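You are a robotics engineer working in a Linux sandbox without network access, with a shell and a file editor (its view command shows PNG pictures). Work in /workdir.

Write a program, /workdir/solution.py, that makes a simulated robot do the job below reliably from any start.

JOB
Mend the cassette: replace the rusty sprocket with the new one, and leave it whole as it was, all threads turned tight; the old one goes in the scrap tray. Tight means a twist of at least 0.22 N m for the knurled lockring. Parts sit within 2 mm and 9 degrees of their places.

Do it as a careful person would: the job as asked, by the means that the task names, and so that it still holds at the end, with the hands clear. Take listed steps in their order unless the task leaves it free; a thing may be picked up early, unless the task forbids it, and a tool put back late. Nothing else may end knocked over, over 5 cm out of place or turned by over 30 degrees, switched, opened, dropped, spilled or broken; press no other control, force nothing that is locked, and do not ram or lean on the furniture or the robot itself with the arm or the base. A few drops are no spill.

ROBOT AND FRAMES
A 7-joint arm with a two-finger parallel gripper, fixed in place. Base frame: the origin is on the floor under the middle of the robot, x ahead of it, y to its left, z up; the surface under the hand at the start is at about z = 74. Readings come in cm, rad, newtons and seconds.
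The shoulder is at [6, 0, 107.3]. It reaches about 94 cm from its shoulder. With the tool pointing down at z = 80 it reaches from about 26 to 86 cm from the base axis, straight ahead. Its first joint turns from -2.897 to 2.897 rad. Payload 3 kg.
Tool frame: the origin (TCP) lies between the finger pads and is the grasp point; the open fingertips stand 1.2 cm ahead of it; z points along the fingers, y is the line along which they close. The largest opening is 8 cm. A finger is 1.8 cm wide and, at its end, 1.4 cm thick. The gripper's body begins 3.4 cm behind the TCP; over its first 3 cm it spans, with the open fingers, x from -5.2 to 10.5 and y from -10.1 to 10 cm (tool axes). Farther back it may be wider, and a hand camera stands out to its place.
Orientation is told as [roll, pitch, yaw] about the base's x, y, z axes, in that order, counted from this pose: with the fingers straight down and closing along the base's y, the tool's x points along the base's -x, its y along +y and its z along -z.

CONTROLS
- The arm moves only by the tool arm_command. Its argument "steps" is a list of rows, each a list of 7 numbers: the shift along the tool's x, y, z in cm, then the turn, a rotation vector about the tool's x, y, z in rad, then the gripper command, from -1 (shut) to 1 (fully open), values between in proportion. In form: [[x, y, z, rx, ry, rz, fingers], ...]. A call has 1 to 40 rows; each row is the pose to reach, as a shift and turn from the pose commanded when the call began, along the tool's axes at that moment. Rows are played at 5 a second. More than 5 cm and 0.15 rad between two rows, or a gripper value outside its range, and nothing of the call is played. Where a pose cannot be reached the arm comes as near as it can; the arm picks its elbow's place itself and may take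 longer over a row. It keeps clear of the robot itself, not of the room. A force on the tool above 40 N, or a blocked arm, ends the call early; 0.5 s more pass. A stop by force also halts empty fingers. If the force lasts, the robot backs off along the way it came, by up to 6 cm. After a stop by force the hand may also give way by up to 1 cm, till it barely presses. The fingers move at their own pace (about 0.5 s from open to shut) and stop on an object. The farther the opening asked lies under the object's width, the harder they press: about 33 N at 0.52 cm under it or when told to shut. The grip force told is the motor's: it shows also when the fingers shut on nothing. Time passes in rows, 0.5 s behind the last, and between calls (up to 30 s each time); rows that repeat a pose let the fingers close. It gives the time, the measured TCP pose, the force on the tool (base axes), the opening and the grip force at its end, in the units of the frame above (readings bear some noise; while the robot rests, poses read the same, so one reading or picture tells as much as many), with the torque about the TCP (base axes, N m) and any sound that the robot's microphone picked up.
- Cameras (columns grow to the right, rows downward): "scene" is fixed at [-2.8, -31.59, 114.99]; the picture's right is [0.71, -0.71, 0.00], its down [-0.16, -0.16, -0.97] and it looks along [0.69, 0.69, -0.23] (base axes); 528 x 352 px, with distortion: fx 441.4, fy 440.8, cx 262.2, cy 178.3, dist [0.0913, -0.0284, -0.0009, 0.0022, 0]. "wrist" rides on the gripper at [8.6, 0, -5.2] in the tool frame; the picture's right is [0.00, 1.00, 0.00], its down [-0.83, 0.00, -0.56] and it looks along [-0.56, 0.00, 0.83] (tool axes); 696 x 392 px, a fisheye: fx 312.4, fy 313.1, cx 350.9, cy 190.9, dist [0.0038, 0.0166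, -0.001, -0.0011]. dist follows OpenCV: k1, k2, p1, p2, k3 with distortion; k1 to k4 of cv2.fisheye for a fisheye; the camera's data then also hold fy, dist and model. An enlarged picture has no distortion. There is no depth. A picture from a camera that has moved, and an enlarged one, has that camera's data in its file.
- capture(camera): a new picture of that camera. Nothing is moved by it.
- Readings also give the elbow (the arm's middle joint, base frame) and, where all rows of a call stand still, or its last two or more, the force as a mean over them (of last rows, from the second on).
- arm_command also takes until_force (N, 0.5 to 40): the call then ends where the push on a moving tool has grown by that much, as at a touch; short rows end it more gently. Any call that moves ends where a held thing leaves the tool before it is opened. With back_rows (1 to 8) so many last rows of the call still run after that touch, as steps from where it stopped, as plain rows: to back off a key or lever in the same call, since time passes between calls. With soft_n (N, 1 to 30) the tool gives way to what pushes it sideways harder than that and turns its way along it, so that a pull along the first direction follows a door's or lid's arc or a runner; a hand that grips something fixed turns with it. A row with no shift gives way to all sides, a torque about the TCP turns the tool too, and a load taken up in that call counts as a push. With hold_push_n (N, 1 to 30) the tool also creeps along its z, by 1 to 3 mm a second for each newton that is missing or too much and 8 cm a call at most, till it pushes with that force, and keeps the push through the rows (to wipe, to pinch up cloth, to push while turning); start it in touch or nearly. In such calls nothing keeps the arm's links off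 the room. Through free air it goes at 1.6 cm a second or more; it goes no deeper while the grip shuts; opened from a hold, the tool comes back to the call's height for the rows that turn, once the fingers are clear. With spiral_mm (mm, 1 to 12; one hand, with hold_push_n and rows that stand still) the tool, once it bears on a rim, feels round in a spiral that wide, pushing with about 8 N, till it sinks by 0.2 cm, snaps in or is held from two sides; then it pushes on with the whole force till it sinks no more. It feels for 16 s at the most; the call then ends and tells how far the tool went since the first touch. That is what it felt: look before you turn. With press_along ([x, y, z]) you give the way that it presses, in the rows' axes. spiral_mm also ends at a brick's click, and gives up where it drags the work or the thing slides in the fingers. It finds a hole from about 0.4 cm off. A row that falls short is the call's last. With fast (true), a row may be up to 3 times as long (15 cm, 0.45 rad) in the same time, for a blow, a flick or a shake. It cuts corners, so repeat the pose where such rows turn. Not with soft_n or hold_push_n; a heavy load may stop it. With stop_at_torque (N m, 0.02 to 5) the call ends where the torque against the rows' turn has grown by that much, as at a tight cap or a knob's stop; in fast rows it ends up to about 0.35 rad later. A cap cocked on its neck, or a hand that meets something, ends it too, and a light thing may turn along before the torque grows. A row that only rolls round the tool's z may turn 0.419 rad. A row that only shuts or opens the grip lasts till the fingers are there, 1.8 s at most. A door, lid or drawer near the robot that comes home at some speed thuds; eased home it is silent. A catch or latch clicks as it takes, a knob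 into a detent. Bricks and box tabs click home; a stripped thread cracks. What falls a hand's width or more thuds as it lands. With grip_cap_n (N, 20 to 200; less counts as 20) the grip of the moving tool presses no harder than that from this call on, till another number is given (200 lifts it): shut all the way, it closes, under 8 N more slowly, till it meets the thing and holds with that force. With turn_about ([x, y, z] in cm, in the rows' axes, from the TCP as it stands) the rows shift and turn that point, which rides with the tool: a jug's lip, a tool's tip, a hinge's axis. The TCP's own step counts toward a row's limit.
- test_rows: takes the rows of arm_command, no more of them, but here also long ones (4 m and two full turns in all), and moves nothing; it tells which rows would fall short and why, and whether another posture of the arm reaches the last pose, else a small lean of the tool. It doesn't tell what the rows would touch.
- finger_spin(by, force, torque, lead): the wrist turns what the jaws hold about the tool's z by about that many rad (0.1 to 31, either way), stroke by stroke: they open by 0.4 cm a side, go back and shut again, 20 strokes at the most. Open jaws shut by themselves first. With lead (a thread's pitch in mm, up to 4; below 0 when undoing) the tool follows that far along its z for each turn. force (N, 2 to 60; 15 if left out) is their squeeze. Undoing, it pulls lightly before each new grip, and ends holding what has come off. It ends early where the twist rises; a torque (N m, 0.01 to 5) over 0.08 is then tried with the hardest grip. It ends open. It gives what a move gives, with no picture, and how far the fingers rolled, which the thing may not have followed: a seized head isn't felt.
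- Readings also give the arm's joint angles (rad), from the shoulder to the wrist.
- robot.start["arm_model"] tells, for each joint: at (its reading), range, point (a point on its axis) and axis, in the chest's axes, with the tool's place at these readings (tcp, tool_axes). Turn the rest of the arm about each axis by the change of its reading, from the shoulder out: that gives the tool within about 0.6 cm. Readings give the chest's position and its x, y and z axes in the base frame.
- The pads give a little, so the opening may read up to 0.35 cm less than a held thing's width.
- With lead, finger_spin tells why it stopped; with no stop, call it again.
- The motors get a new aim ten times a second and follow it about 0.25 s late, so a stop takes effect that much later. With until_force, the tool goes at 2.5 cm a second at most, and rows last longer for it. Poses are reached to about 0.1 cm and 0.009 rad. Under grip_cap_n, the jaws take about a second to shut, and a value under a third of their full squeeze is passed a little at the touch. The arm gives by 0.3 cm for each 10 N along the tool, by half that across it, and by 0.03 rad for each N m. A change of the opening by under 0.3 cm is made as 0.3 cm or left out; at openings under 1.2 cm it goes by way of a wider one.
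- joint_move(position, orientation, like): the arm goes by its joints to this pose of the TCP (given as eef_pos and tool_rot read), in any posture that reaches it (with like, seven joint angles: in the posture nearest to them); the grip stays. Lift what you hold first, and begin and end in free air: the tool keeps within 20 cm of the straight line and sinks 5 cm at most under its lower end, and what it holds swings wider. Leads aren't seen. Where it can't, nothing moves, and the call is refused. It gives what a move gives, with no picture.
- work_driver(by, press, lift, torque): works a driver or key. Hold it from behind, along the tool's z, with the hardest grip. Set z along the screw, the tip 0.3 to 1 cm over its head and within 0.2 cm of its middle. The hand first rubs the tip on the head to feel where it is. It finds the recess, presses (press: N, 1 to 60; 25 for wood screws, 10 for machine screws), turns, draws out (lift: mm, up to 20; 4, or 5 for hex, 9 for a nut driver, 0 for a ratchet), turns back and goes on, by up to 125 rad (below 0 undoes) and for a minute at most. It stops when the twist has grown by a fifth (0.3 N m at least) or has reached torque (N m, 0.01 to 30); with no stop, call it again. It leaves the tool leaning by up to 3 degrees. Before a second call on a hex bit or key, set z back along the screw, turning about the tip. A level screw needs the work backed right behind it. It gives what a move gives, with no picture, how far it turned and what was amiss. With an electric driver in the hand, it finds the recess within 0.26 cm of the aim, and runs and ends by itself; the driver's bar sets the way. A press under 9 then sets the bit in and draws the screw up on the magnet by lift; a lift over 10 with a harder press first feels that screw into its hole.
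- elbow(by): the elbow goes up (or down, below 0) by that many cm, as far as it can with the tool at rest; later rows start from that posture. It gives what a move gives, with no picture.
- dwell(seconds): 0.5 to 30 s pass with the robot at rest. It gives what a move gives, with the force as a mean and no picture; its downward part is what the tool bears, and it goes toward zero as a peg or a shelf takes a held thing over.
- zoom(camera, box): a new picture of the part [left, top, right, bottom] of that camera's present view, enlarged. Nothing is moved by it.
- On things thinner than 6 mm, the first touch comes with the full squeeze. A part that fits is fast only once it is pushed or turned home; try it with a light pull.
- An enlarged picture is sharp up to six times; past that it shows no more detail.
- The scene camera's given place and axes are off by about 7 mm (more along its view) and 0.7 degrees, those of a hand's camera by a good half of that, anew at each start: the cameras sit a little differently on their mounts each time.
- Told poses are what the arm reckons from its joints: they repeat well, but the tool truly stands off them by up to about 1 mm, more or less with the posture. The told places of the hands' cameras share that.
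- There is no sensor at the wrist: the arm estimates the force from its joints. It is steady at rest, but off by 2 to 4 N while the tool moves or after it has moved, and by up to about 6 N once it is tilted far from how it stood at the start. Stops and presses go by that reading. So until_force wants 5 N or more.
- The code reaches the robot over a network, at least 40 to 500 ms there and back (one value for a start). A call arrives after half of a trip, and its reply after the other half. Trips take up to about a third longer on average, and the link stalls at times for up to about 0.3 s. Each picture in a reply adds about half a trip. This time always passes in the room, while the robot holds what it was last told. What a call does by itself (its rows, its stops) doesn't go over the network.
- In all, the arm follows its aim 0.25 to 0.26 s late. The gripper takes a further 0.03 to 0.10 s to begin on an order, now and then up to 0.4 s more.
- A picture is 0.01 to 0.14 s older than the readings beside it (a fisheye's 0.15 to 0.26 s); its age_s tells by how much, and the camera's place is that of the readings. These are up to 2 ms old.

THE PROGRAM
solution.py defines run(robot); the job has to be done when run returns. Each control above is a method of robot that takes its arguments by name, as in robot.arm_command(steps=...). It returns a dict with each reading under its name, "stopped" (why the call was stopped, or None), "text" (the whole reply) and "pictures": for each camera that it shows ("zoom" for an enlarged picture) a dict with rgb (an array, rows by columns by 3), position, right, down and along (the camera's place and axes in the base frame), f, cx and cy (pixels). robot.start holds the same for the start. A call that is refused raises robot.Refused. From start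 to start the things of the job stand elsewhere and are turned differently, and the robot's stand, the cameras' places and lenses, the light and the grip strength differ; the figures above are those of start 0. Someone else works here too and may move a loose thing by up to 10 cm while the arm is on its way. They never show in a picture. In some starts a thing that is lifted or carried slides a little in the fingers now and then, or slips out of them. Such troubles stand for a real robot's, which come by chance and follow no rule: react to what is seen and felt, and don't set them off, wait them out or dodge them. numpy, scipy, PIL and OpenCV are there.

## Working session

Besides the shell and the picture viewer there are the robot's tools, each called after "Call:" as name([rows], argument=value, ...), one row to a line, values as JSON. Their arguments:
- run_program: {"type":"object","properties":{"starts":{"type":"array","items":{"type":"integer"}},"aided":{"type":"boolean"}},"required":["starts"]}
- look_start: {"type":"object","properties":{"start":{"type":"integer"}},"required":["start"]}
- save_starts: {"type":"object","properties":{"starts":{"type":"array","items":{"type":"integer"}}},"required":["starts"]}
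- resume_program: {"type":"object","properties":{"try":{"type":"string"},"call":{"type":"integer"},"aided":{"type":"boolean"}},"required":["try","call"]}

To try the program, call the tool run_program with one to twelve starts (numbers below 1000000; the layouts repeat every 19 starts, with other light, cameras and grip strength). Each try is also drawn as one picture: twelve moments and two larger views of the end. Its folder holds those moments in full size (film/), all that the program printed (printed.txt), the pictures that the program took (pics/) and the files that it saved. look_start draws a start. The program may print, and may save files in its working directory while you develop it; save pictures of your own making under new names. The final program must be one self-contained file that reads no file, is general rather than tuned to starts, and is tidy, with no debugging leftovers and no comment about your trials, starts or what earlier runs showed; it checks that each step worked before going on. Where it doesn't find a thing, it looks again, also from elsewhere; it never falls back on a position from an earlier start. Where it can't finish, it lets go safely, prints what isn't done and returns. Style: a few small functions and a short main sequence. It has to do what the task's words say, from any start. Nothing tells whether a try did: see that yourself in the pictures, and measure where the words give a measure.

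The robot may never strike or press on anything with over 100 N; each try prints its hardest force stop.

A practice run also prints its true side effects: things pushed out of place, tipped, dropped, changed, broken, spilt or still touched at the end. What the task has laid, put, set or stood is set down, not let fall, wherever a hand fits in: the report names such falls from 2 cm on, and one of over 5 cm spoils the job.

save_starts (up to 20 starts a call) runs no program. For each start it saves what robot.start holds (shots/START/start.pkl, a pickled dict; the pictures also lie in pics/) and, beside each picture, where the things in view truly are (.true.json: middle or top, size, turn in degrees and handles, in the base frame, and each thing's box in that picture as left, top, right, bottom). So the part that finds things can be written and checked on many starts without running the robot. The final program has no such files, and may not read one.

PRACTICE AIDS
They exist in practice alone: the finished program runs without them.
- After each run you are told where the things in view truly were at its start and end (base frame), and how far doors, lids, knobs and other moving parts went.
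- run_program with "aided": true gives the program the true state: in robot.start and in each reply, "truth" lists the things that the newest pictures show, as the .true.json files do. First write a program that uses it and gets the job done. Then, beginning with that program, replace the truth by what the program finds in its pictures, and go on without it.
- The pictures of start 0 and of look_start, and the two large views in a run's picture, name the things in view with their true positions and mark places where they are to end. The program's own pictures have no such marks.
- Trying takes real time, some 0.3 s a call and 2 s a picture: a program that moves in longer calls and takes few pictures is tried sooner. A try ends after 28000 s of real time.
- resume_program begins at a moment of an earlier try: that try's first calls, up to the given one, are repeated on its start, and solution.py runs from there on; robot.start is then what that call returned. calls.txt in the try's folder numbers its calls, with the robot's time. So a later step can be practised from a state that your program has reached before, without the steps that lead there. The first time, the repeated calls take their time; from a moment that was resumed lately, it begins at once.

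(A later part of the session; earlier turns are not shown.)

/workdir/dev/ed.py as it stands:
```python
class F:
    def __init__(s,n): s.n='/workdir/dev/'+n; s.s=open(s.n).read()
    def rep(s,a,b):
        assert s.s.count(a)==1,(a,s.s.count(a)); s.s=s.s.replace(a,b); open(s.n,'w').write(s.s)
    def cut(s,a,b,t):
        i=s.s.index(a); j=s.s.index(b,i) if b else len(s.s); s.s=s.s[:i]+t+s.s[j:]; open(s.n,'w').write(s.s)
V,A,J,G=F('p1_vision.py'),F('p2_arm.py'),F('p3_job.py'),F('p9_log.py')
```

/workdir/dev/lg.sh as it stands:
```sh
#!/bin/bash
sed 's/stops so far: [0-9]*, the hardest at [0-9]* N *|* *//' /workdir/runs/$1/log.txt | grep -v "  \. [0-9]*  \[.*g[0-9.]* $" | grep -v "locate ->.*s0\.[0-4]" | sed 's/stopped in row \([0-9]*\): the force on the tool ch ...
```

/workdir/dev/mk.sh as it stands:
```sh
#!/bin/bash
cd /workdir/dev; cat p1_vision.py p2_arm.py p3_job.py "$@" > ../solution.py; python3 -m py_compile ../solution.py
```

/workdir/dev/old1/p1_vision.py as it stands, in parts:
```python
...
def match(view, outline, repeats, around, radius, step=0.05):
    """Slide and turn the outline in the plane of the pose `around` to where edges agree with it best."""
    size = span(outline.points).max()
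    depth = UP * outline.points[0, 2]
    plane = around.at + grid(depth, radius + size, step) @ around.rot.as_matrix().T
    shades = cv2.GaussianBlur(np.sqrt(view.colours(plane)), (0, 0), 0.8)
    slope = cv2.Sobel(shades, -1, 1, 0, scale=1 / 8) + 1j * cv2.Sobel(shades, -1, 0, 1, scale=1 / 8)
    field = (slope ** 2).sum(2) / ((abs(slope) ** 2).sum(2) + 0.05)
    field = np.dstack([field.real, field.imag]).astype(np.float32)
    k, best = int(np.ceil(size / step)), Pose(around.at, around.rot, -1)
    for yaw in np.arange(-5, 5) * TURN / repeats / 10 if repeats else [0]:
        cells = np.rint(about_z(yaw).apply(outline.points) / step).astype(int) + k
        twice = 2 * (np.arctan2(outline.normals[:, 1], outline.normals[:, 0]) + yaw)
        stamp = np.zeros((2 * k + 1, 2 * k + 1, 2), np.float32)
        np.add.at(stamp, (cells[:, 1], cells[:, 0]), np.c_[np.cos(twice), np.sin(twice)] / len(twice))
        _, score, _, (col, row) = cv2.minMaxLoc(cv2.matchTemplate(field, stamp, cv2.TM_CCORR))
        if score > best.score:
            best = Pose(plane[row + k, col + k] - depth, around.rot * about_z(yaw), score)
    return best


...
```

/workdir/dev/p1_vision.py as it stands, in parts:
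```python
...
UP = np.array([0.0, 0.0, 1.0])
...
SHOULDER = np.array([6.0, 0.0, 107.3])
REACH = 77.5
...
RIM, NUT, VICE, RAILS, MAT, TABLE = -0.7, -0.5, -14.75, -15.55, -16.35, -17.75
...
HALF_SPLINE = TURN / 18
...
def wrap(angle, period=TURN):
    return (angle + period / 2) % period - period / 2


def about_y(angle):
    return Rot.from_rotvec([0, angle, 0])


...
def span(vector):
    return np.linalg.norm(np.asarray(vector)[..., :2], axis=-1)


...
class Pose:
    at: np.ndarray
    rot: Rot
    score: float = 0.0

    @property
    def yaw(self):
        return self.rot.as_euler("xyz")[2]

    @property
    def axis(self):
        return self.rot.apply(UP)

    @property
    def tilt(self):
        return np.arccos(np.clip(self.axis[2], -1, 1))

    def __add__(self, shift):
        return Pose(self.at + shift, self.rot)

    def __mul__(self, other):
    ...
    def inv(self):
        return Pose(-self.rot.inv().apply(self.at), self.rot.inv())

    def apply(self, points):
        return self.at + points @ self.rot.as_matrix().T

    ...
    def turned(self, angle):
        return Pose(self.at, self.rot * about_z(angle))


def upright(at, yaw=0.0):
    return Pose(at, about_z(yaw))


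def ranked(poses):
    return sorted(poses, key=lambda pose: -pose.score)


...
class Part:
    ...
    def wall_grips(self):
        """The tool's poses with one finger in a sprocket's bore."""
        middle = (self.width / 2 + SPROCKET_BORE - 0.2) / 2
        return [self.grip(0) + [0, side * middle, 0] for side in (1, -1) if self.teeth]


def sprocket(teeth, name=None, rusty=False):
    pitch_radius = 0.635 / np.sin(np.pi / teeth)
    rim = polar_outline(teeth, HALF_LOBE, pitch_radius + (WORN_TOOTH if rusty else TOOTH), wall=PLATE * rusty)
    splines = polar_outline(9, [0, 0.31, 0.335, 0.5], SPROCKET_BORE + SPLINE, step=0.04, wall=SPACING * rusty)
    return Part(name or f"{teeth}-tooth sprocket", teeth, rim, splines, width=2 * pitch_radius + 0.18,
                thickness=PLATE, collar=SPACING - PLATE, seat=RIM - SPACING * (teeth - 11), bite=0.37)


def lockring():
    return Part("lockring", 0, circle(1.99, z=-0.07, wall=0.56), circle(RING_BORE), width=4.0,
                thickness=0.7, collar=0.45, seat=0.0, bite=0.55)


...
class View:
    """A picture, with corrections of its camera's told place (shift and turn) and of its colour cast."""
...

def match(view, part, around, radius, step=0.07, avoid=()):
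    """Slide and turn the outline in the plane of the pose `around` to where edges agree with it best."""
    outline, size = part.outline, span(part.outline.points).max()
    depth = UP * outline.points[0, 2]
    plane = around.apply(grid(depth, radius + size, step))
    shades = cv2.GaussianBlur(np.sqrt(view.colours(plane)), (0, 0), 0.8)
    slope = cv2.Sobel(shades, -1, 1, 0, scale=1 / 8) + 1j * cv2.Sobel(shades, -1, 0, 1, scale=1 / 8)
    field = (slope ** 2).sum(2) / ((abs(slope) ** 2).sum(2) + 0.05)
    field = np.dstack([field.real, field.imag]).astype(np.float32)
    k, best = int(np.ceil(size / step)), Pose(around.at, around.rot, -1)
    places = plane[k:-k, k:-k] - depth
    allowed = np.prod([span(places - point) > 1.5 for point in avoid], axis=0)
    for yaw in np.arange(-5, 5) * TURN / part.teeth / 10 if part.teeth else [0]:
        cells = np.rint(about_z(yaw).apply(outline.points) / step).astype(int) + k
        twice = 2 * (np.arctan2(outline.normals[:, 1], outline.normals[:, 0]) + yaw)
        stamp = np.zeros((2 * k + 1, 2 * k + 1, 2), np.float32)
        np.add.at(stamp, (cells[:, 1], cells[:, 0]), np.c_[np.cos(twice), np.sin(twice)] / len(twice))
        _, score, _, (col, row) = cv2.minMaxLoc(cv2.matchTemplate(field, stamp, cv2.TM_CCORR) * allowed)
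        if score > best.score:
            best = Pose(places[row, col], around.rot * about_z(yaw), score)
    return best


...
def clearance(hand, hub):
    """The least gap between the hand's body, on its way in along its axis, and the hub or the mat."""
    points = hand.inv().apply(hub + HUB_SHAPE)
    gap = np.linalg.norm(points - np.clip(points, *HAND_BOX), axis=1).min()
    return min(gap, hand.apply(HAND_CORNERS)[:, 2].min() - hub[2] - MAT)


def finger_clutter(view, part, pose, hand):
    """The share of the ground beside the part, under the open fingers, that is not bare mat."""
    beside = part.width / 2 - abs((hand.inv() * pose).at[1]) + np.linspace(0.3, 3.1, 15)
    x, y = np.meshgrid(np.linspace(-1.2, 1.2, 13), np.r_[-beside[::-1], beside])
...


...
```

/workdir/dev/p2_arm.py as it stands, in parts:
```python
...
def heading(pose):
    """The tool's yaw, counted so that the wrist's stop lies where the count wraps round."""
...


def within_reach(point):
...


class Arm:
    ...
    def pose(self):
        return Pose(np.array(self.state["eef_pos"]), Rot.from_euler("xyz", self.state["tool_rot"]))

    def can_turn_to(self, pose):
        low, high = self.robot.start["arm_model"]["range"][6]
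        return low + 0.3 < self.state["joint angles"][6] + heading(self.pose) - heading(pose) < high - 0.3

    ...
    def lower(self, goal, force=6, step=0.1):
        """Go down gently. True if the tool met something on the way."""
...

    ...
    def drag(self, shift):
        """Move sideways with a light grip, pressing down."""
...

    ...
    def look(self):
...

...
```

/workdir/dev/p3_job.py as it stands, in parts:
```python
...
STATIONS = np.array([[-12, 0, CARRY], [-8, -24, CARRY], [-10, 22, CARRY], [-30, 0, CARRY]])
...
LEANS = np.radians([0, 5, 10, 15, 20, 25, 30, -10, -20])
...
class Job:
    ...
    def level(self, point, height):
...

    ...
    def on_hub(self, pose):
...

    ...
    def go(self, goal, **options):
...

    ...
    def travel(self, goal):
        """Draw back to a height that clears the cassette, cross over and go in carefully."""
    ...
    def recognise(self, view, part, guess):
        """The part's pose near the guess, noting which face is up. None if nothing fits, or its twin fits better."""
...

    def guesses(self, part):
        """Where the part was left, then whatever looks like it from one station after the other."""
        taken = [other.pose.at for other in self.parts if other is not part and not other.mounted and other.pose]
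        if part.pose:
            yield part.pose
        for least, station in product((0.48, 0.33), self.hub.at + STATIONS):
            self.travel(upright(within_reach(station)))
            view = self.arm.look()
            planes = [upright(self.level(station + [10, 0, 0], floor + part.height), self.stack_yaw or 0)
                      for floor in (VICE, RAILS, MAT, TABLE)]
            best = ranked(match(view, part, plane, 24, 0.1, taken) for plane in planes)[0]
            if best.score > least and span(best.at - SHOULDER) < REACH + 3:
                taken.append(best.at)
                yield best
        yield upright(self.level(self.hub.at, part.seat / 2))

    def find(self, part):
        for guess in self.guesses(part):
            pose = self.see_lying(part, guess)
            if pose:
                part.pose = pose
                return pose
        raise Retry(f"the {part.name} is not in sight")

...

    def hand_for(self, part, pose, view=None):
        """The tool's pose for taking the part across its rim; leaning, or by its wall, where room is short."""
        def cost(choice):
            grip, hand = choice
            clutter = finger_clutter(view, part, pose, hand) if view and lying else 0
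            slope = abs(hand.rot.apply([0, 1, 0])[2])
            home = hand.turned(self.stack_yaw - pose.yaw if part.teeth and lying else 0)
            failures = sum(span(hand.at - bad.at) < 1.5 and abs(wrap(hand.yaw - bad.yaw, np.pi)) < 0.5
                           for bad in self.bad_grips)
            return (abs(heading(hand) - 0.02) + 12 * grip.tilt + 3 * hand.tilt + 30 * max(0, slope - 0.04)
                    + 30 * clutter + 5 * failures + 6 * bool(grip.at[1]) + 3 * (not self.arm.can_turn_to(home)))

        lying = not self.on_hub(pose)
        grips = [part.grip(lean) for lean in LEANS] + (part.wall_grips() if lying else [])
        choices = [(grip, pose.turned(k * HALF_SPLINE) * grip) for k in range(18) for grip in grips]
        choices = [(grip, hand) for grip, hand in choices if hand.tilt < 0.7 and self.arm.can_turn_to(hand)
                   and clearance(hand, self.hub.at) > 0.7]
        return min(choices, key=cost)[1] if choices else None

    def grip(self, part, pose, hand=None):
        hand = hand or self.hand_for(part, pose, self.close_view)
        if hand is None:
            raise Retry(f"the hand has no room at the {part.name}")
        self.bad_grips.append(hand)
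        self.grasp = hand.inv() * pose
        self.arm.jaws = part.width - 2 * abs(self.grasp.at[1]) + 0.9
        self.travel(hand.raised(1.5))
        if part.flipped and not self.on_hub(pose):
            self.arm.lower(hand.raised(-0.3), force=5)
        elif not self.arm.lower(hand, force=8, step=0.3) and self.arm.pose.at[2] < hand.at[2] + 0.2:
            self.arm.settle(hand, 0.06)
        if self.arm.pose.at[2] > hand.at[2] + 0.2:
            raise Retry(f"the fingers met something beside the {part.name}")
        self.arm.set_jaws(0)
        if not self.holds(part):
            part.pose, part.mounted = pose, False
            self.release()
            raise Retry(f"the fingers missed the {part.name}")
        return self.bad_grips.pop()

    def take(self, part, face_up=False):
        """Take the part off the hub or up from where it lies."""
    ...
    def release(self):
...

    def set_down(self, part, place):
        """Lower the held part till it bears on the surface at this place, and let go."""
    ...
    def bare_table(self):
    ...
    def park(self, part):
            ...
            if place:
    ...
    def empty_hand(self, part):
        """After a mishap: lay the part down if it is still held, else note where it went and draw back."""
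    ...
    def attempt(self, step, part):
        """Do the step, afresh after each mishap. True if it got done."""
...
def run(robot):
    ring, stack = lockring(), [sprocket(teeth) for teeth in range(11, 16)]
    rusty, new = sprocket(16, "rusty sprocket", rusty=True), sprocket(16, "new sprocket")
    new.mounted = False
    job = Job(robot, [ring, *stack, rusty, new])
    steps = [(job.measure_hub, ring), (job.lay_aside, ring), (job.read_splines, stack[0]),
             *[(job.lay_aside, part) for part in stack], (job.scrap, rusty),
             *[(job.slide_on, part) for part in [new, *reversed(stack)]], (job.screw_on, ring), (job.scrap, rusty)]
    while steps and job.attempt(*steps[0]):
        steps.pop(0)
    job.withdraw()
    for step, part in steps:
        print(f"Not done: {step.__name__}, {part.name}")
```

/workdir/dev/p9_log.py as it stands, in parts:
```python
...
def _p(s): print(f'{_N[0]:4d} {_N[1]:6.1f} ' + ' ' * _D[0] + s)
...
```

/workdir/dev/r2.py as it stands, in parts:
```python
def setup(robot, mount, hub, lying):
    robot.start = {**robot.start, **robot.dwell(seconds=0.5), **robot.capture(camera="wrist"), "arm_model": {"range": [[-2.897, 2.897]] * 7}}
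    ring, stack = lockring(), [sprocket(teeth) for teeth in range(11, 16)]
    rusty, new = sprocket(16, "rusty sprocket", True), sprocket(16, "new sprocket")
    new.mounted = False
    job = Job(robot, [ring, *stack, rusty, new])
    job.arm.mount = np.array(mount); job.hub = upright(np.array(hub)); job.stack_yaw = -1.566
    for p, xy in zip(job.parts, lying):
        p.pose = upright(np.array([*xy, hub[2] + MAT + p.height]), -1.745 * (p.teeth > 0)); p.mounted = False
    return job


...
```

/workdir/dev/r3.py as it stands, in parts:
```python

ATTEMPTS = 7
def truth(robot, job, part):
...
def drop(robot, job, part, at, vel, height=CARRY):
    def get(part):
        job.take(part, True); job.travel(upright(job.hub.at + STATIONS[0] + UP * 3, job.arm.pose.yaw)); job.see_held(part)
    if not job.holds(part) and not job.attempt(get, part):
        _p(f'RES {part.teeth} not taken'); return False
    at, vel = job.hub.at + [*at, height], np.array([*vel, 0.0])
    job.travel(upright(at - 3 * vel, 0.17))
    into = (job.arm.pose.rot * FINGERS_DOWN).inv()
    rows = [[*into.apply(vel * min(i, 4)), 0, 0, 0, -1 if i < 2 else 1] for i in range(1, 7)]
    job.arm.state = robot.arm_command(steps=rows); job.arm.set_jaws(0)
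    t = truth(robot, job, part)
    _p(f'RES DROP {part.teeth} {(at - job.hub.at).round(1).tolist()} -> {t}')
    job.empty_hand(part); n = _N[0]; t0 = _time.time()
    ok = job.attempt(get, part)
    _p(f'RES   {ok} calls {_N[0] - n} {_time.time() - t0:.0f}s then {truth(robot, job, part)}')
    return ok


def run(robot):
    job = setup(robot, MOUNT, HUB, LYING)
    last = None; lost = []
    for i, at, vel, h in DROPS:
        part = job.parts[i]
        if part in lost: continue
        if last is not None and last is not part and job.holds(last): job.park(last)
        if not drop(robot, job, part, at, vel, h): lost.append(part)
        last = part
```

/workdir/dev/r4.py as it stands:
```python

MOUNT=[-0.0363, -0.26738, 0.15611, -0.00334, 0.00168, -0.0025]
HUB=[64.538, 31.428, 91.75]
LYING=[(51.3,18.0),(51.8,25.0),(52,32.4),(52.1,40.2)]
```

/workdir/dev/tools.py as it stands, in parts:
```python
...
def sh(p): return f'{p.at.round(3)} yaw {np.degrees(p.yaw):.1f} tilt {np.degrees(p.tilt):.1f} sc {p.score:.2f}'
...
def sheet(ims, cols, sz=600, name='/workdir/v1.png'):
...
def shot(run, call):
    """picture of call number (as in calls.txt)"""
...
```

```bash
cd /workdir/dev; cat > t10.py <<'E'
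exec(open('tools.py').read())
R='028_start5'
ims=[shot(R,88+n)['rgb'][...,::-1] for n in (64,71,79,787,790,800)]
sheet(ims,3,560)
E
python3 t10.py
```

```text
(no output)
```

View /workdir/v1.png

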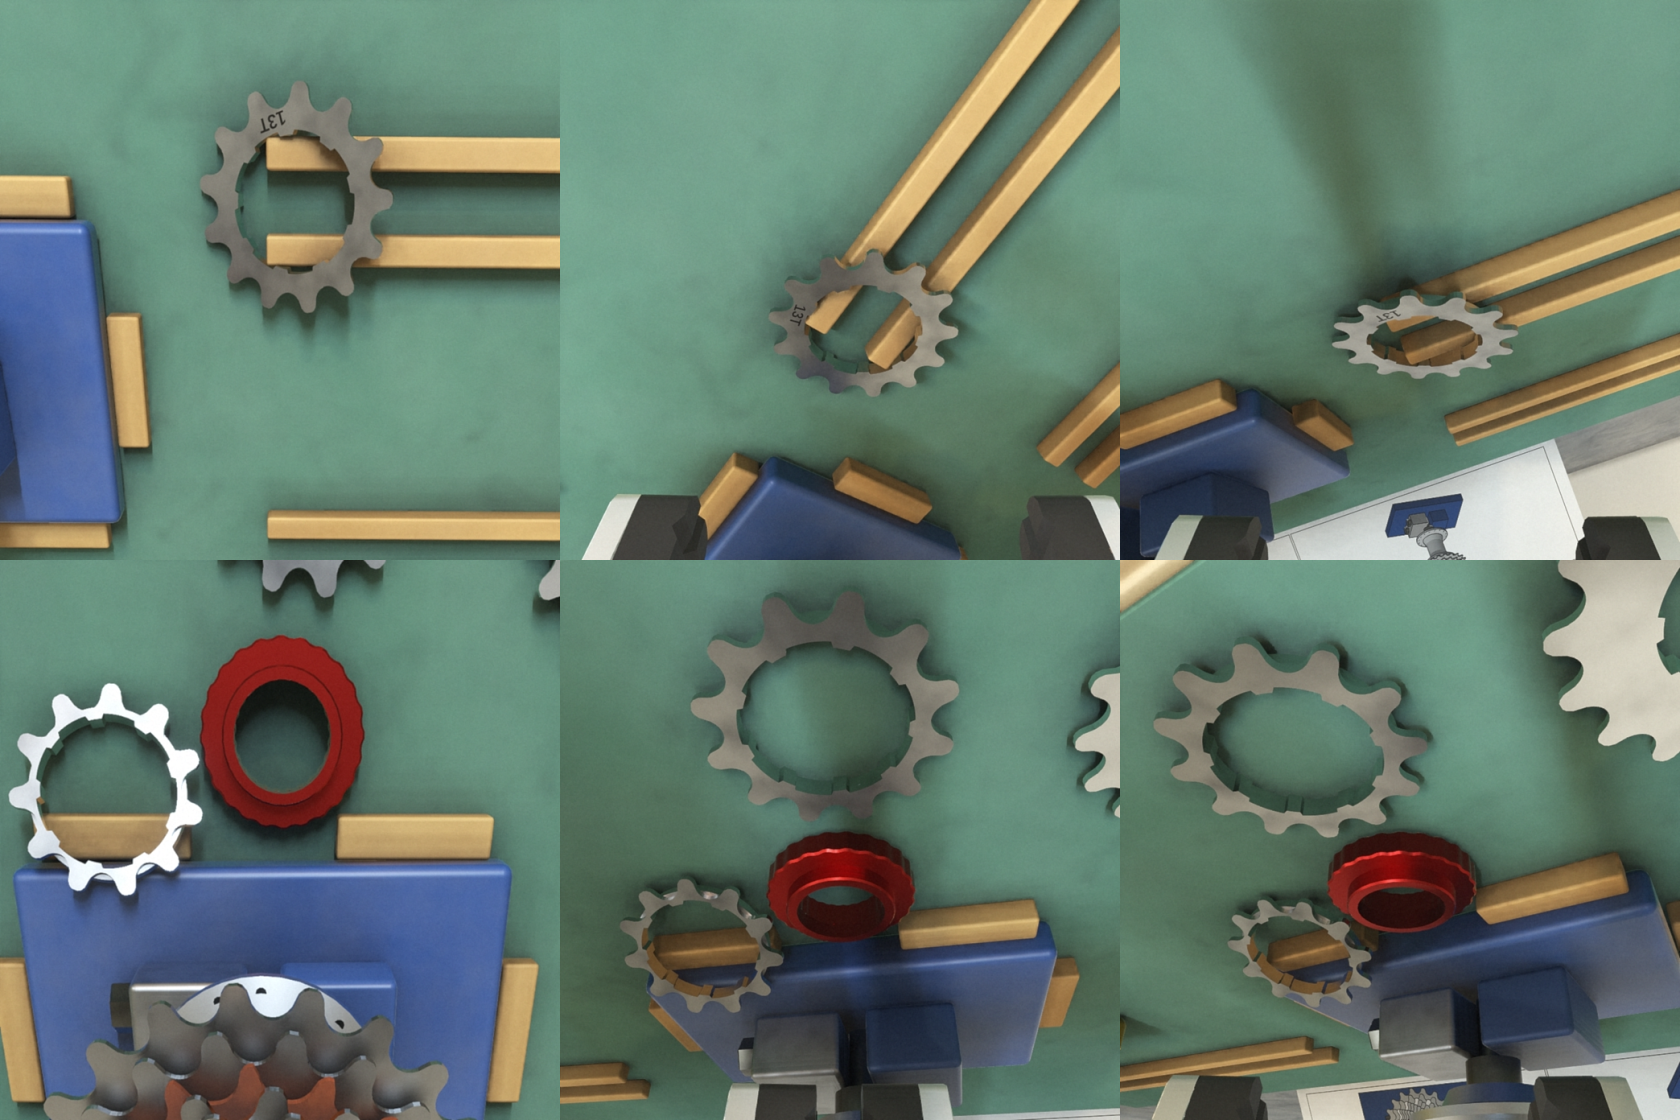

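```bash
cd /workdir/dev; cat > off.py <<'E'
exec(open('/workdir/dev/tools.py').read()); exec(open('/workdir/dev/p2_arm.py').read()); exec(open('/workdir/dev/p3_job.py').read())
M5=np.array([-0.0363, -0.26738, 0.15611, -0.00334, 0.00168, -0.0025]); H5=np.array([64.538, 31.428, 91.75])
class FR:
    start=pickle.load(open('/workdir/shots/5/start.pkl','rb'))
def fake(hub=H5,m=M5):
    ring, stack = lockring(), [sprocket(teeth) for teeth in range(11, 16)]
    rusty, new = sprocket(16, "rusty sprocket", True), sprocket(16, "new sprocket")
    job=Job(FR,[ring,*stack,rusty,new]); job.hub=upright(hub); job.stack_yaw=-1.566; job.arm.mount=m
    return job
def put(job,at,yaw=0):
    j=list(FR.start['joint angles']); j[6]=np.arctan2(at[1],at[0]-6)-yaw
    job.arm.state={**FR.start,'eef_pos':list(at),'tool_rot':[0,0,yaw],'joint angles':j}
E
cat > t10.py <<'E'
exec(open('off.py').read())
job=fake(); R='028_start5'
v=View(shot(R,88+64),M5,job.arm.cast); part=job.parts[3]
pose=job.recognise(v,part,upright(np.array([59.55, 43.39, 75.88]),-1.22)); print(sh(pose),pose.axis)
put(job,[66,43,98])
for k in range(18):
  for lean in LEANS:
    g=part.grip(lean); h=pose.turned(k*HALF_SPLINE)*g
    c=clearance(h,H5)
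    if c>0.7 and job.arm.can_turn_to(h) and h.tilt<.7 and (heading(h)<-0.8 or heading(h)>3.8): print(f'{heading(h):.2f} lean {np.degrees(lean):.0f} tilt {h.tilt:.2f} cl {c:.1f} slope {abs(h.rot.apply([0,1,0])[2]):.2f} clut {finger_clutter(v,part,pose,h):.2f} home {job.arm.can_turn_to(h.turned(job.stack_yaw-pose.yaw))}')
E
python3 t10.py
```

```text
[59.556 43.696 76.383] yaw -71.2 tilt 16.5 sc 0.92 [-0.00097969 -0.28444235  0.95869265]
-0.90 lean 5 tilt 0.23 cl 1.3 slope 0.18 clut 0.04 home False
-0.92 lean 10 tilt 0.19 cl 2.4 slope 0.18 clut 0.04 home False
-0.93 lean 15 tilt 0.18 cl 3.3 slope 0.18 clut 0.03 home False
-0.95 lean 20 tilt 0.21 cl 3.1 slope 0.18 clut 0.03 home False
-0.96 lean 25 tilt 0.27 cl 2.8 slope 0.18 clut 0.02 home False
-0.98 lean 30 tilt 0.34 cl 2.5 slope 0.18 clut 0.02 home False
```

```bash
cd /workdir/dev; awk '$1>=327 && $1<=392' ../runs/028_start5/log.txt | grep -v "   \. " | sed 's/-tooth sprocket/T/' | cut -c1-130 | head -80
```

```text
 327 1067.5    # eleven tooth sprocket ([58.7, 27.9, 76.4], -149.0, 25)
 327 1067.5 RES DROP 11 [-3.0, -2.0, 6.0] -> ([-5.8, -3.5, -15.3], 25)
 327 1067.5 empty_hand 11T
 329 1070.4 see_lying 11T <[63.57, 30.36, 91.4] y-150.4 t0.0 s0.00>
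 331 1071.8   locate -> <[63.72, 31.22, 89.92] y-134.1 t6.1 s0.40> 11-  like 0.37
 331 1071.8   locate -> <[63.73, 31.21, 89.91] y-134.2 t6.0 s0.40> 11- flipped like 0.38
 333 1081.8   locate -> <[65.99, 30.74, 89.56] y-155.2 t19.9 s0.39> 11-  like 0.36
 333 1081.8   locate -> <[65.99, 30.74, 89.56] y-155.3 t20.0 s0.39> 11- flipped like 0.38
 335 1094.9   locate -> <[65.18, 29.48, 89.34] y-144.2 t24.7 s0.40> 11-  like 0.41
 335 1094.9   locate -> <[65.18, 29.48, 89.38] y-144.1 t23.6 s0.40> 11- flipped like 0.39
 337 1107.9 match -> <[58.38, 42.61, 77.47] y-99.5 t0.0 s0.42>
 337 1107.9 match -> <[58.26, 27.81, 76.68] y-89.7 t0.0 s0.36>
 337 1107.9 match -> <[58.76, 27.71, 75.88] y-89.7 t0.0 s0.34>
 337 1107.9 match -> <[52.98, 42.58, 74.47] y-99.5 t0.0 s0.33>
 339 1112.5 match -> <[51.83, 30.86, 77.47] y-86.5 t0.0 s0.28>
 339 1112.5 match -> <[58.34, 27.29, 76.68] y-83.2 t0.0 s0.26>
 339 1112.5 match -> <[58.64, 27.79, 75.88] y-86.5 t0.0 s0.27>
 339 1112.5 match -> <[59.03, 28.99, 74.47] y-83.2 t0.0 s0.25>
 341 1118.6 match -> <[51.53, 33.97, 77.47] y-93.0 t0.0 s0.40>
 341 1118.6 match -> <[51.59, 41.87, 76.68] y-86.5 t0.0 s0.27>
 341 1118.6 match -> <[57.69, 42.3, 75.88] y-99.5 t0.0 s0.19>
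 341 1118.6 match -> <[61.29, 43.11, 74.47] y-93.0 t0.0 s0.40>
 343 1123.5 match -> <[50.13, 32.55, 77.47] y-96.3 t0.0 s0.43>
 343 1123.5 match -> <[50.79, 40.96, 76.68] y-89.7 t0.0 s0.41>
 343 1123.5 match -> <[51.5, 39.96, 75.88] y-86.5 t0.0 s0.27>
 343 1123.5 match -> <[61.28, 43.81, 74.47] y-102.8 t0.0 s0.40>
 345 1127.6 match -> <[58.38, 42.61, 77.47] y-99.5 t0.0 s0.42>
 345 1127.6 match -> <[58.26, 27.81, 76.68] y-89.7 t0.0 s0.34>
 345 1127.6 match -> <[58.66, 27.71, 75.88] y-89.7 t0.0 s0.33>
 345 1127.6 match -> <[54.29, 40.99, 74.47] y-79.9 t0.0 s0.30>
 345 1127.6 see_lying 11T <[58.38, 42.61, 77.47] y-99.5 t0.0 s0.42>
 348 1136.7   locate -> <[59.4, 43.76, 76.5] y-110.2 t25.3 s0.35> 11-  like 0.38
 348 1136.7   locate -> <[59.47, 43.75, 76.41] y-110.1 t25.8 s0.35> 11- flipped like 0.40
 351 1149.1   locate -> <[59.88, 43.89, 77.92] y-90.6 t17.2 s0.40> 11-  like 0.37
 351 1149.1   locate -> <[59.86, 43.88, 77.97] y-90.6 t17.1 s0.40> 11- flipped like 0.37
 353 1162.2   locate -> <[59.94, 43.77, 78.65] y-88.2 t21.9 s0.42> 11-  like 0.38
 353 1162.2   locate -> <[59.94, 43.77, 78.61] y-88.1 t22.5 s0.42> 11- flipped like 0.38
 355 1175.4 match -> <[51.33, 30.66, 77.47] y-106.1 t0.0 s0.31>
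 355 1175.4 match -> <[59.04, 27.89, 76.68] y-99.5 t0.0 s0.28>
 355 1175.4 match -> <[59.44, 28.69, 75.88] y-102.8 t0.0 s0.26>
 355 1175.4 match -> <[59.13, 28.99, 74.47] y-86.5 t0.0 s0.28>
 357 1181.5 match -> <[51.43, 34.06, 77.47] y-96.3 t0.0 s0.36>
 357 1181.5 match -> <[51.49, 41.77, 76.68] y-89.7 t0.0 s0.29>
 357 1181.5 match -> <[60.78, 44.61, 75.88] y-86.5 t0.0 s0.19>
 357 1181.5 match -> <[61.29, 43.11, 74.47] y-96.3 t0.0 s0.39>
 357 1181.5 see_lying 11T <[61.29, 43.11, 74.47] y-96.3 t0.0 s0.39>
 360 1192.5   locate -> <[59.29, 42.2, 74.07] y-84.5 t4.0 s0.43> 11-  like 0.41
 360 1192.5   locate -> <[59.28, 42.23, 74.12] y-84.9 t4.4 s0.43> 11- flipped like 0.40
 363 1206.0   locate -> <[59.92, 43.82, 76.72] y-88.8 t14.7 s0.44> 11-  like 0.39
 363 1206.0   locate -> <[59.9, 43.81, 76.85] y-88.9 t18.3 s0.44> 11- flipped like 0.40
 365 1219.7   locate -> <[59.92, 43.82, 76.96] y-89.4 t13.0 s0.42> 11-  like 0.37
 365 1219.7   locate -> <[59.92, 43.81, 77.07] y-89.3 t14.0 s0.42> 11- flipped like 0.37
 367 1233.0 match -> <[50.13, 32.55, 77.47] y-96.3 t0.0 s0.41>
 367 1233.0 match -> <[51.3, 39.46, 76.68] y-102.8 t0.0 s0.38>
 367 1233.0 match -> <[51.5, 39.96, 75.88] y-86.5 t0.0 s0.23>
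 367 1233.0 match -> <[53.89, 42.47, 74.47] y-99.5 t0.0 s0.34>
 367 1233.0 see_lying 11T <[50.13, 32.55, 77.47] y-96.3 t0.0 s0.41>
 370 1242.3   locate -> <[51.62, 32.31, 75.79] y-108.6 t8.3 s0.38> 11-  like 0.36
 370 1242.3   locate -> <[51.6, 32.31, 75.84] y-108.4 t8.5 s0.38> 11- flipped like 0.45
 373 1253.6   locate -> <[51.69, 32.78, 77.23] y-99.1 t21.7 s0.41> 11-  like 0.45
 373 1253.6   locate -> <[51.68, 32.79, 77.29] y-99.4 t22.2 s0.41> 11- flipped like 0.42
 375 1266.9   locate -> <[51.76, 32.69, 77.31] y-97.0 t19.0 s0.41> 11-  like 0.46
 375 1266.9   locate -> <[51.76, 32.7, 77.32] y-97.3 t19.2 s0.41> 11- flipped like 0.44
 375 1266.9 see_lying 11T <[64.54, 31.43, 91.4] y0.0 t0.0 s0.00>
 377 1280.0   locate -> <[64.54, 32.7, 89.18] y5.8 t9.3 s0.40> 11-  like 0.40
 377 1280.0   locate -> <[64.58, 32.71, 89.11] y5.8 t10.3 s0.40> 11- flipped like 0.40
 379 1290.8   locate -> <[63.27, 29.8, 90.69] y-1.4 t33.9 s0.38> 11-  like 0.37
 379 1290.8   locate -> <[63.28, 29.77, 90.53] y-1.0 t32.8 s0.38> 11- flipped like 0.36
 381 1303.9   locate -> <[63.21, 30.76, 90.33] y10.3 t11.7 s0.37> 11-  like 0.36
 381 1303.9   locate -> <[63.2, 30.76, 90.38] y10.2 t12.6 s0.37> 11- flipped like 0.38
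 381 1303.9 empty_hand 11T
 383 1315.5 see_lying 11T <[63.57, 30.36, 91.4] y-150.4 t0.0 s0.00>
 385 1319.6   locate -> <[63.71, 31.2, 89.95] y-166.4 t6.7 s0.37> 11-  like 0.37
 385 1319.6   locate -> <[63.68, 31.2, 89.98] y-166.6 t5.6 s0.37> 11- flipped like 0.40
 387 1330.2   locate -> <[63.7, 29.23, 89.9] y-144.8 t32.0 s0.40> 11-  like 0.38
 387 1330.2   locate -> <[63.69, 29.24, 89.91] y-144.7 t32.3 s0.40> 11- flipped like 0.37
 389 1343.3   locate -> <[65.22, 29.49, 89.39] y-144.4 t24.3 s0.40> 11-  like 0.42
 389 1343.3   locate -> <[65.22, 29.49, 89.39] y-144.1 t22.2 s0.40> 11- flipped like 0.40
 391 1356.7 match -> <[58.38, 42.61, 77.47] y-99.5 t0.0 s0.41>
 391 1356.7 match -> <[58.16, 27.71, 76.68] y-93.0 t0.0 s0.35>
```

```bash
cd /workdir/dev; cat >> t10.py <<'E'
print(FR.start['arm_model']['range'][6], job.arm.state['joint angles'])
for k in range(18):
  for lean in LEANS[[0,3,5]]:
    g=part.grip(lean); h=pose.turned(k*HALF_SPLINE)*g
    if heading(h)<-1 or heading(h)>4.2: print(f'{heading(h):.2f} lean {np.degrees(lean):.0f} tilt {h.tilt:.2f} cl {clearance(h,H5):.1f}', job.arm.can_turn_to(h))
E
python3 t10.py | tail -12; grep -n "joint" ../runs/028_start5/calls.txt | head -3
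```

```text
-0.96 lean 25 tilt 0.27 cl 2.8 slope 0.18 clut 0.02 home False
-0.98 lean 30 tilt 0.34 cl 2.5 slope 0.18 clut 0.02 home False
[-3.64774, 2.07694] [-0.22, -0.307, -0.066, 2.267, -0.023, 1.182, np.float64(0.6218242878305899)]
-1.24 lean 0 tilt 0.29 cl 0.2 False
-1.27 lean 15 tilt 0.09 cl 3.2 False
-1.28 lean 25 tilt 0.18 cl 3.9 False
4.31 lean 0 tilt 0.29 cl 0.0 False
4.34 lean 15 tilt 0.11 cl 0.0 False
4.36 lean 25 tilt 0.20 cl 1.6 False
4.68 lean 0 tilt 0.29 cl 0.0 False
4.68 lean 15 tilt 0.03 cl 1.9 False
4.68 lean 25 tilt 0.15 cl 3.6 False
```

```bash
cd /workdir/dev; mkdir -p old3; cp p1_vision.py p2_arm.py p3_job.py old3/; cat > e1.py <<'E'
from ed import *
V.rep('''    def __add__(self, shift):
        return Pose(self.at + shift, self.rot)
''','''    @property
    def slope(self):
        """Of the y axis, along which the fingers close."""
        return abs(self.rot.apply([0, 1, 0])[2])

    def __add__(self, shift):
        return Pose(self.at + shift, self.rot)
''')
V.rep('''def match(view, part, around, radius, step=0.07, avoid=()):
    """Slide and turn the outline in the plane of the pose `around` to where edges agree with it best."""''',
'''def match(view, part, around, radius, step=0.07, known=()):
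    """Slide and turn the outline in the plane of the pose `around` to where edges agree with it best.
    Edges round the known places don't count."""''')
V.rep('''    field = np.dstack([field.real, field.imag]).astype(np.float32)
''','''    for point in known:
        ray = point - view.cam["position"]
        field *= span(plane - point - ray * (around.at - point)[2] / ray[2]) > 3.4
    field = np.dstack([field.real, field.imag]).astype(np.float32)
''')
V.rep('''    allowed = np.prod([span(places - point) > 1.5 for point in avoid], axis=0)
''','')
V.rep("cv2.TM_CCORR) * allowed)","cv2.TM_CCORR))")
J.cut('''    def guesses(self, part):''','''    def find(self, part):''','''    def guesses(self, part):
        """Where the part was left, then whatever looks like it from one station after the other."""
        others = [other for other in self.parts if other is not part and not other.mounted and other.pose]
        known = [other.pose.at for other in others if other.teeth == part.teeth]
        if part.pose:
            yield part.pose
        for least in (0.48, 0.3, 0.24):
            for station in self.hub.at + STATIONS:
                self.travel(upright(within_reach(station)))
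                view = self.arm.look()
                planes = [upright(self.level(station + [10, 0, 0], floor + part.height), self.stack_yaw or 0)
                          for floor in (VICE, RAILS, MAT, TABLE)]
                best = ranked(match(view, part, plane, 24, 0.1, known) for plane in planes)[0]
                if best.score > least and span(best.at - SHOULDER) < REACH + 3:
                    known.append(best.at)
                    yield best
            known += [other.pose.at for other in others]
        yield upright(self.level(self.hub.at, part.seat / 2))

''')
J.cut('''    def hand_for(self''','''    def grip(self, part''','''    def hand_for(self, part, pose, view=None):
        """The tool's pose for taking the part across its rim; askew, or by its wall, where room is short."""
        def cost(hand):
            grasp = hand.inv() * pose
            clutter = finger_clutter(view, part, pose, hand) if view and lying else 0
            home = hand.turned(self.stack_yaw - pose.yaw if part.teeth and lying else 0)
            failures = sum(span(hand.at - bad.at) < 1.5 and abs(wrap(hand.yaw - bad.yaw, np.pi)) < 0.5
                           for bad in self.bad_grips)
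            return (abs(heading(hand) - 0.02) + 12 * grasp.tilt + 3 * hand.tilt + 30 * max(0, hand.slope - 0.04)
                    + 30 * clutter + 5 * failures + 6 * (abs(grasp.at[1]) > 1) + 3 * (not self.arm.can_turn_to(home)))

        lying = not self.on_hub(pose)
        turns = [pose.turned(k * HALF_SPLINE) for k in range(18)]
        if lying and pose.tilt > 0.1:
            turns += [upright(turn.at - UP * turn.slope * part.width / 2, turn.yaw) for turn in turns]
        grips = [part.grip(lean) for lean in LEANS] + (part.wall_grips() if lying else [])
        hands = [turn * grip for turn, grip in product(turns, grips)]
        return min((hand for hand in hands if hand.tilt < 0.7 and self.arm.can_turn_to(hand)
                    and clearance(hand, self.hub.at) > 0.7), key=cost, default=None)

''')
A.rep('return low + 0.3 < self.state["joint angles"][6] + heading(self.pose) - heading(pose) < high - 0.3','return low + 0.2 < self.state["joint angles"][6] + heading(self.pose) - heading(pose) < high - 0.2')
E
python3 e1.py; sed -i 's/\[\[-2.897, 2.897\]\] \* 7/[[-3.64774, 2.07694]] * 7/' r2.py
cat > t10.py <<'E'
exec(open('off.py').read())
job=fake(); R='028_start5'
v=View(shot(R,88+64),M5,job.arm.cast); part=job.parts[3]
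pose=job.recognise(v,part,upright(np.array([59.55, 43.39, 75.88]),-1.22)); put(job,[66,43,98])
for i in range(4):
    h=job.hand_for(part,pose,v); print(sh(h),h.slope); job.bad_grips.append(h)
part=job.parts[1]
known=[np.array(k) for k in [(51.3,18,76.5),(52,32.4,75.9),(59.56,43.68,76.43),(51.6,41,75.9)]]
for n in (337,339,341,343):
    v=View(shot(R,88+n),M5,job.arm.cast); st=H5+STATIONS[(n-337)//2]; t=time.time()
    print([sh(match(v,part,upright(job.level(st+[10,0,0],f+part.height)),24,0.1,known)).replace(' tilt 0.0','') for f in (VICE,RAILS,MAT,TABLE)],round(time.time()-t,1))
v=View(shot(R,88+787),M5,job.arm.cast); t=time.time()
pose=job.recognise(v,part,upright(np.array([58.26, 27.81, 76.68]))); print(pose and sh(pose),time.time()-t)
v=View(shot(R,88+790),M5,job.arm.cast)
pose=job.recognise(v,part,upright(np.array([58.26, 27.81, 76.68]))); print(pose and sh(pose))
E
python3 t10.py
```

```text
[59.589 43.655 76.813] yaw -50.8 tilt 10.0 sc 0.00 0.0
[58.481 41.899 76.55 ] yaw -30.9 tilt 0.0 sc 0.00 0.0
[59.589 43.655 76.813] yaw -50.8 tilt 10.0 sc 0.00 0.0
[61.179 45.02  76.73 ] yaw -50.8 tilt 0.0 sc 0.00 0.0
['[57.938 27.928 77.475] yaw 9.8 sc 0.41', '[58.238 27.828 76.675] yaw 6.5 sc 0.35', '[58.738 27.728 75.875] yaw 9.8 sc 0.33', '[54.138 40.528 74.475] yaw -3.3 sc 0.28'] 1.3
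['[58.038 26.628 77.475] yaw 13.1 sc 0.26', '[58.838 28.428 76.675] yaw -16.4 sc 0.27', '[59.238 29.128 75.875] yaw -16.4 sc 0.27', '[59.038 28.928 74.475] yaw 13.1 sc 0.24'] 1.3
['[53.138 41.228 77.475] yaw -13.1 sc 0.25', '[53.438 40.928 76.675] yaw -16.4 sc 0.28', '[53.738 40.928 75.875] yaw 6.5 sc 0.29', '[54.038 39.428 74.475] yaw -6.5 sc 0.25'] 1.3
['[51.838 39.928 77.475] yaw -16.4 sc 0.29', '[52.738 40.028 76.675] yaw -13.1 sc 0.31', '[53.638 40.328 75.875] yaw -13.1 sc 0.31', '[55.038 40.528 74.475] yaw -6.5 sc 0.27'] 1.3
[58.376 27.534 76.565] yaw -150.3 tilt 22.9 sc 0.83 0.5333178043365479
[58.377 27.526 76.609] yaw -150.4 tilt 22.7 sc 0.91
```

```bash
cd /workdir/dev; cat > r5.py <<'E'
DROPS=[(3,(-5,12),(0,0),4),(3,(-5.5,12.5),(0,0),4),(1,(-3,-2),(2,1),6),(1,(-6,-3.5),(0,0),4),(1,None,None,None),(0,(-3,0),(0,0),4),(0,None,None,None)]
E
python3 - <<'E'
s=open('/workdir/dev/r3.py').read()
s=s.replace('''    at, vel = job.hub.at + [*at, height], np.array([*vel, 0.0])
''','''    if at is None:
        job.set_down(part, job.bare_table()); pose = job.find(part)
        pose = upright(pose.at, np.pi / 2 + wrap(pose.yaw - np.pi / 2, HALF_SPLINE))
        hand = job.grip(part, pose, pose * part.grip(-0.82))
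        on_edge = Pose(pose.at, pose.rot * about_y(-1.39)) * job.grasp.inv()
        for lifted in (hand, on_edge):
            job.go(lifted + UP * (part.width / 2 + 0.8), step=1)
        job.arm.lower(on_edge + UP * (part.width / 2 - 1.5), force=5)
        job.arm.drag(pose.rot.apply([-1.7, 0, 0]))
        part.pose = pose * upright(np.array([-3, 0, 0]))
        job.release(); job.take(part); job.park(part)
        _p(f'RES FLIP {part.teeth} -> {truth(robot, job, part)} {part.flipped}')
        n = _N[0]; ok = job.attempt(get, part)
        _p(f'RES   {ok} calls {_N[0] - n} then {truth(robot, job, part)}')
        return ok
    at, vel = job.hub.at + [*at, height], np.array([*vel, 0.0])
''')
s=s.replace("        if not drop(robot, job, part, at, vel, h): lost.append(part)\n","        try:\n            if not drop(robot, job, part, at, vel, h): lost.append(part)\n        except Retry as e: _p(f'RES harness {e}'); job.empty_hand(part)\n").replace('ATTEMPTS = 7','ATTEMPTS = 5')
open('/workdir/dev/r3.py','w').write(s)
E
./mk.sh r2.py r4.py r5.py r3.py p9_log.py
```

```text
(no output)
```

Call:
resume_program(try="018_start5", call=88, aided=true)

```text
start 5: the program ran to its end; ended at 1362 s after 378 calls; force stops 1, the hardest at 40 N; side effects: lockring is still touched; picture: runs/029_start5/film.png
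truly, at the start (base frame, cm): new sprocket middle [70.6, 14.4, 76.4], turned -90.0 degrees; fifteen tooth sprocket middle [64.6, 31.4, 88.9], turned -90.0 degrees; fourteen tooth sprocket middle [64.6, 31.4, 89.4], turned -90.0 degrees; thirteen tooth sprocket middle [64.6, 31.4, 89.8], turned -90.0 degrees; twelve tooth sprocket middle [64.6, 31.4, 90.3], turned -90.0 degrees; eleven tooth sprocket middle [64.6, 31.4, 90.8], turned -90.0 degrees; knurled lockring middle [64.6, 31.4, 91.2], turned -90.0 degrees; rusty sprocket middle [64.6, 31.4, 88.4], turned -90.0 degrees; scrap tray top [57.6, 7.4, 75.8], turned 90.0 degrees; scrap tray middle [57.6, 7.4, 76.8], turned -90.0 degrees
truly, at the end (base frame, cm): new sprocket middle [70.5, 14.4, 76.4], turned -90.0 degrees; fifteen tooth sprocket middle [64.4, 31.4, 88.9], turned -90.0 degrees; fourteen tooth sprocket middle [64.4, 31.4, 89.4], turned -90.0 degrees; thirteen tooth sprocket middle [58.9, 43.8, 76.3], turned -31.0 degrees; twelve tooth sprocket middle [51.6, 32.5, 75.6], turned -102.0 degrees; eleven tooth sprocket middle [36.1, 37.7, 74.2], turned -5.0 degrees; knurled lockring middle [52.5, 31.5, 97.4], turned -56.0 degrees; rusty sprocket middle [64.4, 31.4, 88.4], turned -90.0 degrees; scrap tray top [57.5, 7.4, 75.8], turned 90.0 degrees; rear hub in its axle vice middle [64.4, 31.4, 83.7], turned -90.0 degrees; cassette work board middle [64.5, 31.4, 75.1], turned -90.0 degrees; scrap tray middle [57.5, 7.4, 76.8], turned -90.0 degrees; cassette leaflet middle [92.6, 28.3, 87.3], turned -89.0 degrees
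get, 13-tooth sprocket: the 13-tooth sprocket does not sit well in the fingers
get, 13-tooth sprocket: the fingers met something beside the 13-tooth sprocket
get, 13-tooth sprocket: the fingers missed the 13-tooth sprocket
get, 13-tooth sprocket: the fingers met something beside the 13-tooth sprocket
get, 13-tooth sprocket: the fingers met something beside the 13-tooth sprocket
get, 13-tooth sprocket: the fingers met something beside the 13-tooth sprocket
get, 11-tooth sprocket: the fingers met  [378, 1360.7]
```

```bash
cd /workdir/dev; ./lg.sh 029_start5 170 | grep -n -E "RES|!!" | head -60
```

```text
29:  16  299.2 RES DROP 13 [-5.0, 12.0, 4.0] -> ([-4.2, 11.5, -15.5], 16)
44:  29  332.2  !! Retry in see_held: the 13T does not sit well in the fingers
68:  46  368.0 RES   True calls 27 65s then ([-12.0, 0.1, 6.0], 0)
71:  50  375.2 RES DROP 13 [-5.5, 12.5, 4.0] -> ([-5.7, 12.4, -15.5], 18)
81:  59  403.8  !! Retry in grip: the fingers met something beside the 13T
93:  75  443.9  !! Retry in grip: the fingers missed the 13T
109:  85  473.2  !! Retry in grip: the fingers met something beside the 13T
120:  95  499.7  !! Retry in grip: the fingers met something beside the 13T
131: 105  527.0  !! Retry in grip: the fingers met something beside the 13T
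134: 108  529.7 RES   False calls 55 117s then ([-5.6, 12.4, -15.5], 20)
151: 124  566.1 RES DROP 11 [-3.0, -2.0, 6.0] -> ([-9.9, -3.0, -16.2], 180)
172: 143  648.4   !! Retry in grip: the fingers met something beside the 11T
190: 153  687.3   !! Retry in grip: the fingers met something beside the 11T
207: 166  730.9   !! Retry in grip: the fingers missed the 11T
241: 199  854.2  !! Retry in grip: the fingers met something beside the 11T
260: 215  917.6   !! Retry in grip: the fingers met something beside the 11T
263: 218  920.1 RES   False calls 91 342s then ([-28.4, 6.3, -17.5], 180)
279: 234  956.9 RES DROP 0 [-3.0, 0.0, 4.0] -> ([-18.1, 0.1, -16.5], 156)
335: 292 1121.8 RES   True calls 55 122s then ([-11.9, 0.1, 5.8], 1)
372: 335 1246.3 RES FLIP 0 -> ([-13.1, -13.3, -15.8], 180) True
423: 378 1360.7 RES   True calls 42 then ([-12.0, 0.1, 5.7], 1)
```

```bash
cd /workdir/dev; ./lg.sh 029_start5 170 | sed -n '71,134p' | grep -v -E "locate|empty_hand|see_lying|^get"
```

```text
  50  375.2 RES DROP 13 [-5.5, 12.5, 4.0] -> ([-5.7, 12.4, -15.5], 18)
  54  386.7     . 28 {'uf': 12} [58.98, 43.92, 83.21] [-0.531] F[0.5, -1.1, -0.8] Tz0.08 op0.79 g0.1 
  55  386.7  recognise -> <[58.77, 43.7, 76.48] y-31.0 t18.2 s0.83>
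  55  386.7 grip 13T <[58.77, 43.7, 76.48] y-31.0 t18.2 s0.83>
  58  401.7     . 37 {'uf': 12} [57.71, 45.62, 78.55] [0.505] F[0.2, -0.5, -0.6] Tz0.19 op2.2 g0.1 
  59  403.8     . 5 {'uf': 8} [57.8, 45.52, 77.42] [0.496] F[0.0, -1.6, 0.1] Tz0.19 op2.2 g0.1 TOUCH5
  59  403.8  !! Retry in grip: the fingers met something beside the 13T
  64  417.2     . 28 {'uf': 12} [58.77, 43.63, 82.94] [-0.541] F[-0.8, -2.2, -1.5] Tz0.15 op2.2 g0.0 
  65  417.2  recognise -> <[58.75, 43.7, 76.48] y-31.0 t18.2 s0.84>
  65  417.2 grip 13T <[58.75, 43.7, 76.48] y-31.0 t18.2 s0.84>
  68  433.3     . 40 {'uf': 12} [58.52, 44.23, 78.14] [-0.005, 0.351, 1.934] F[1.4, -1.6, -0.4] Tz0.13 op6.37 g0.1 
  69  435.0     . 5 {'uf': 8} [58.74, 43.93, 76.85] [0.0, 0.342, 1.927] F[-2.2, -0.1, 3.5] Tz0.22 op6.37 g0.0 
  73  441.2     . 2  [59.21, 43.76, 77.09] [0.019, 0.344, 1.906] F[1.9, 2.3, 0.1] Tz-0.45 op4.21 g45.3 stopped in row 1: the force on the tool passed its limit at 40 N (t
  75  443.9  !! Retry in grip: the fingers missed the 13T
  80  459.2     . 28 {'uf': 12} [58.81, 43.78, 83.03] [-0.539] F[-0.4, -2.1, -0.1] Tz0.18 op4.9 g0.1 
  81  459.2     # fifteen tooth ([64.4, 31.4, 88.9], -90.0, 0)
  81  459.2     # fourteen tooth ([64.4, 31.4, 89.4], -90.0, 0)
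  81  459.2     # thirteen tooth ([58.9, 43.8, 76.3], -31.0, 20)
  81  459.2     # rusty ([64.4, 31.4, 88.4], -90.0, 0)
  81  459.2     # rear hub in its axle vice ([64.4, 31.4, 83.7], -90.0, 0)
  81  459.2  recognise -> <[58.88, 43.7, 76.53] y-30.5 t19.6 s0.86>
  81  459.2 grip 13T <[58.88, 43.7, 76.53] y-30.5 t19.6 s0.86>
  84  471.4     . 38 {'uf': 12} [57.79, 41.95, 77.98] [-0.53] F[-0.5, -0.5, -0.4] Tz0.22 op2.2 g0.1 
  85  473.2     . 6 {'uf': 8} [57.83, 41.91, 77.4] [-0.531] F[-0.2, -0.7, 0.1] Tz0.14 op2.2 g0.0 TOUCH6
  85  473.2  !! Retry in grip: the fingers met something beside the 13T
  90  485.1     . 28 {'uf': 12} [58.84, 43.76, 82.95] [-0.531] F[1.0, -0.5, -0.2] Tz0.24 op2.2 g0.0 
  91  485.1  recognise -> <[58.86, 43.71, 76.52] y-30.5 t19.6 s0.87>
  91  485.1 grip 13T <[58.86, 43.71, 76.52] y-30.5 t19.6 s0.87>
  94  497.9     . 39 {'uf': 12} [58.19, 42.99, 78.65] [0.333, -0.059, -0.532] F[1.2, -1.6, 0.0] Tz0.38 op6.34 g0.1 
  95  499.7     . 6 {'uf': 8} [58.42, 43.22, 78.1] [0.331, -0.059, -0.532] F[0.3, -1.3, -0.8] Tz0.34 op6.34 g0.1 TOUCH5
  95  499.7  !! Retry in grip: the fingers met something beside the 13T
 100  512.5     . 29 {'uf': 12} [57.07, 44.09, 82.98] [0.004, -0.265, -0.2] F[-0.2, -0.8, -0.8] Tz0.26 op6.34 g0.0 
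 101  512.5  recognise -> <[58.88, 43.71, 76.52] y-30.6 t19.6 s0.96>
 101  512.5 grip 13T <[58.88, 43.71, 76.52] y-30.6 t19.6 s0.96>
 104  525.2     . 38 {'uf': 12} [57.84, 41.8, 77.93] [-0.529] F[0.8, -1.5, 0.2] Tz0.28 op2.23 g0.0 
 105  527.0     . 5 {'uf': 8} [57.78, 41.89, 77.42] [-0.529] F[0.9, -2.3, -0.6] Tz0.32 op2.23 g0.1 TOUCH5
 105  527.0  !! Retry in grip: the fingers met something beside the 13T
 108  529.7 RES   False calls 55 117s then ([-5.6, 12.4, -15.5], 20)
```

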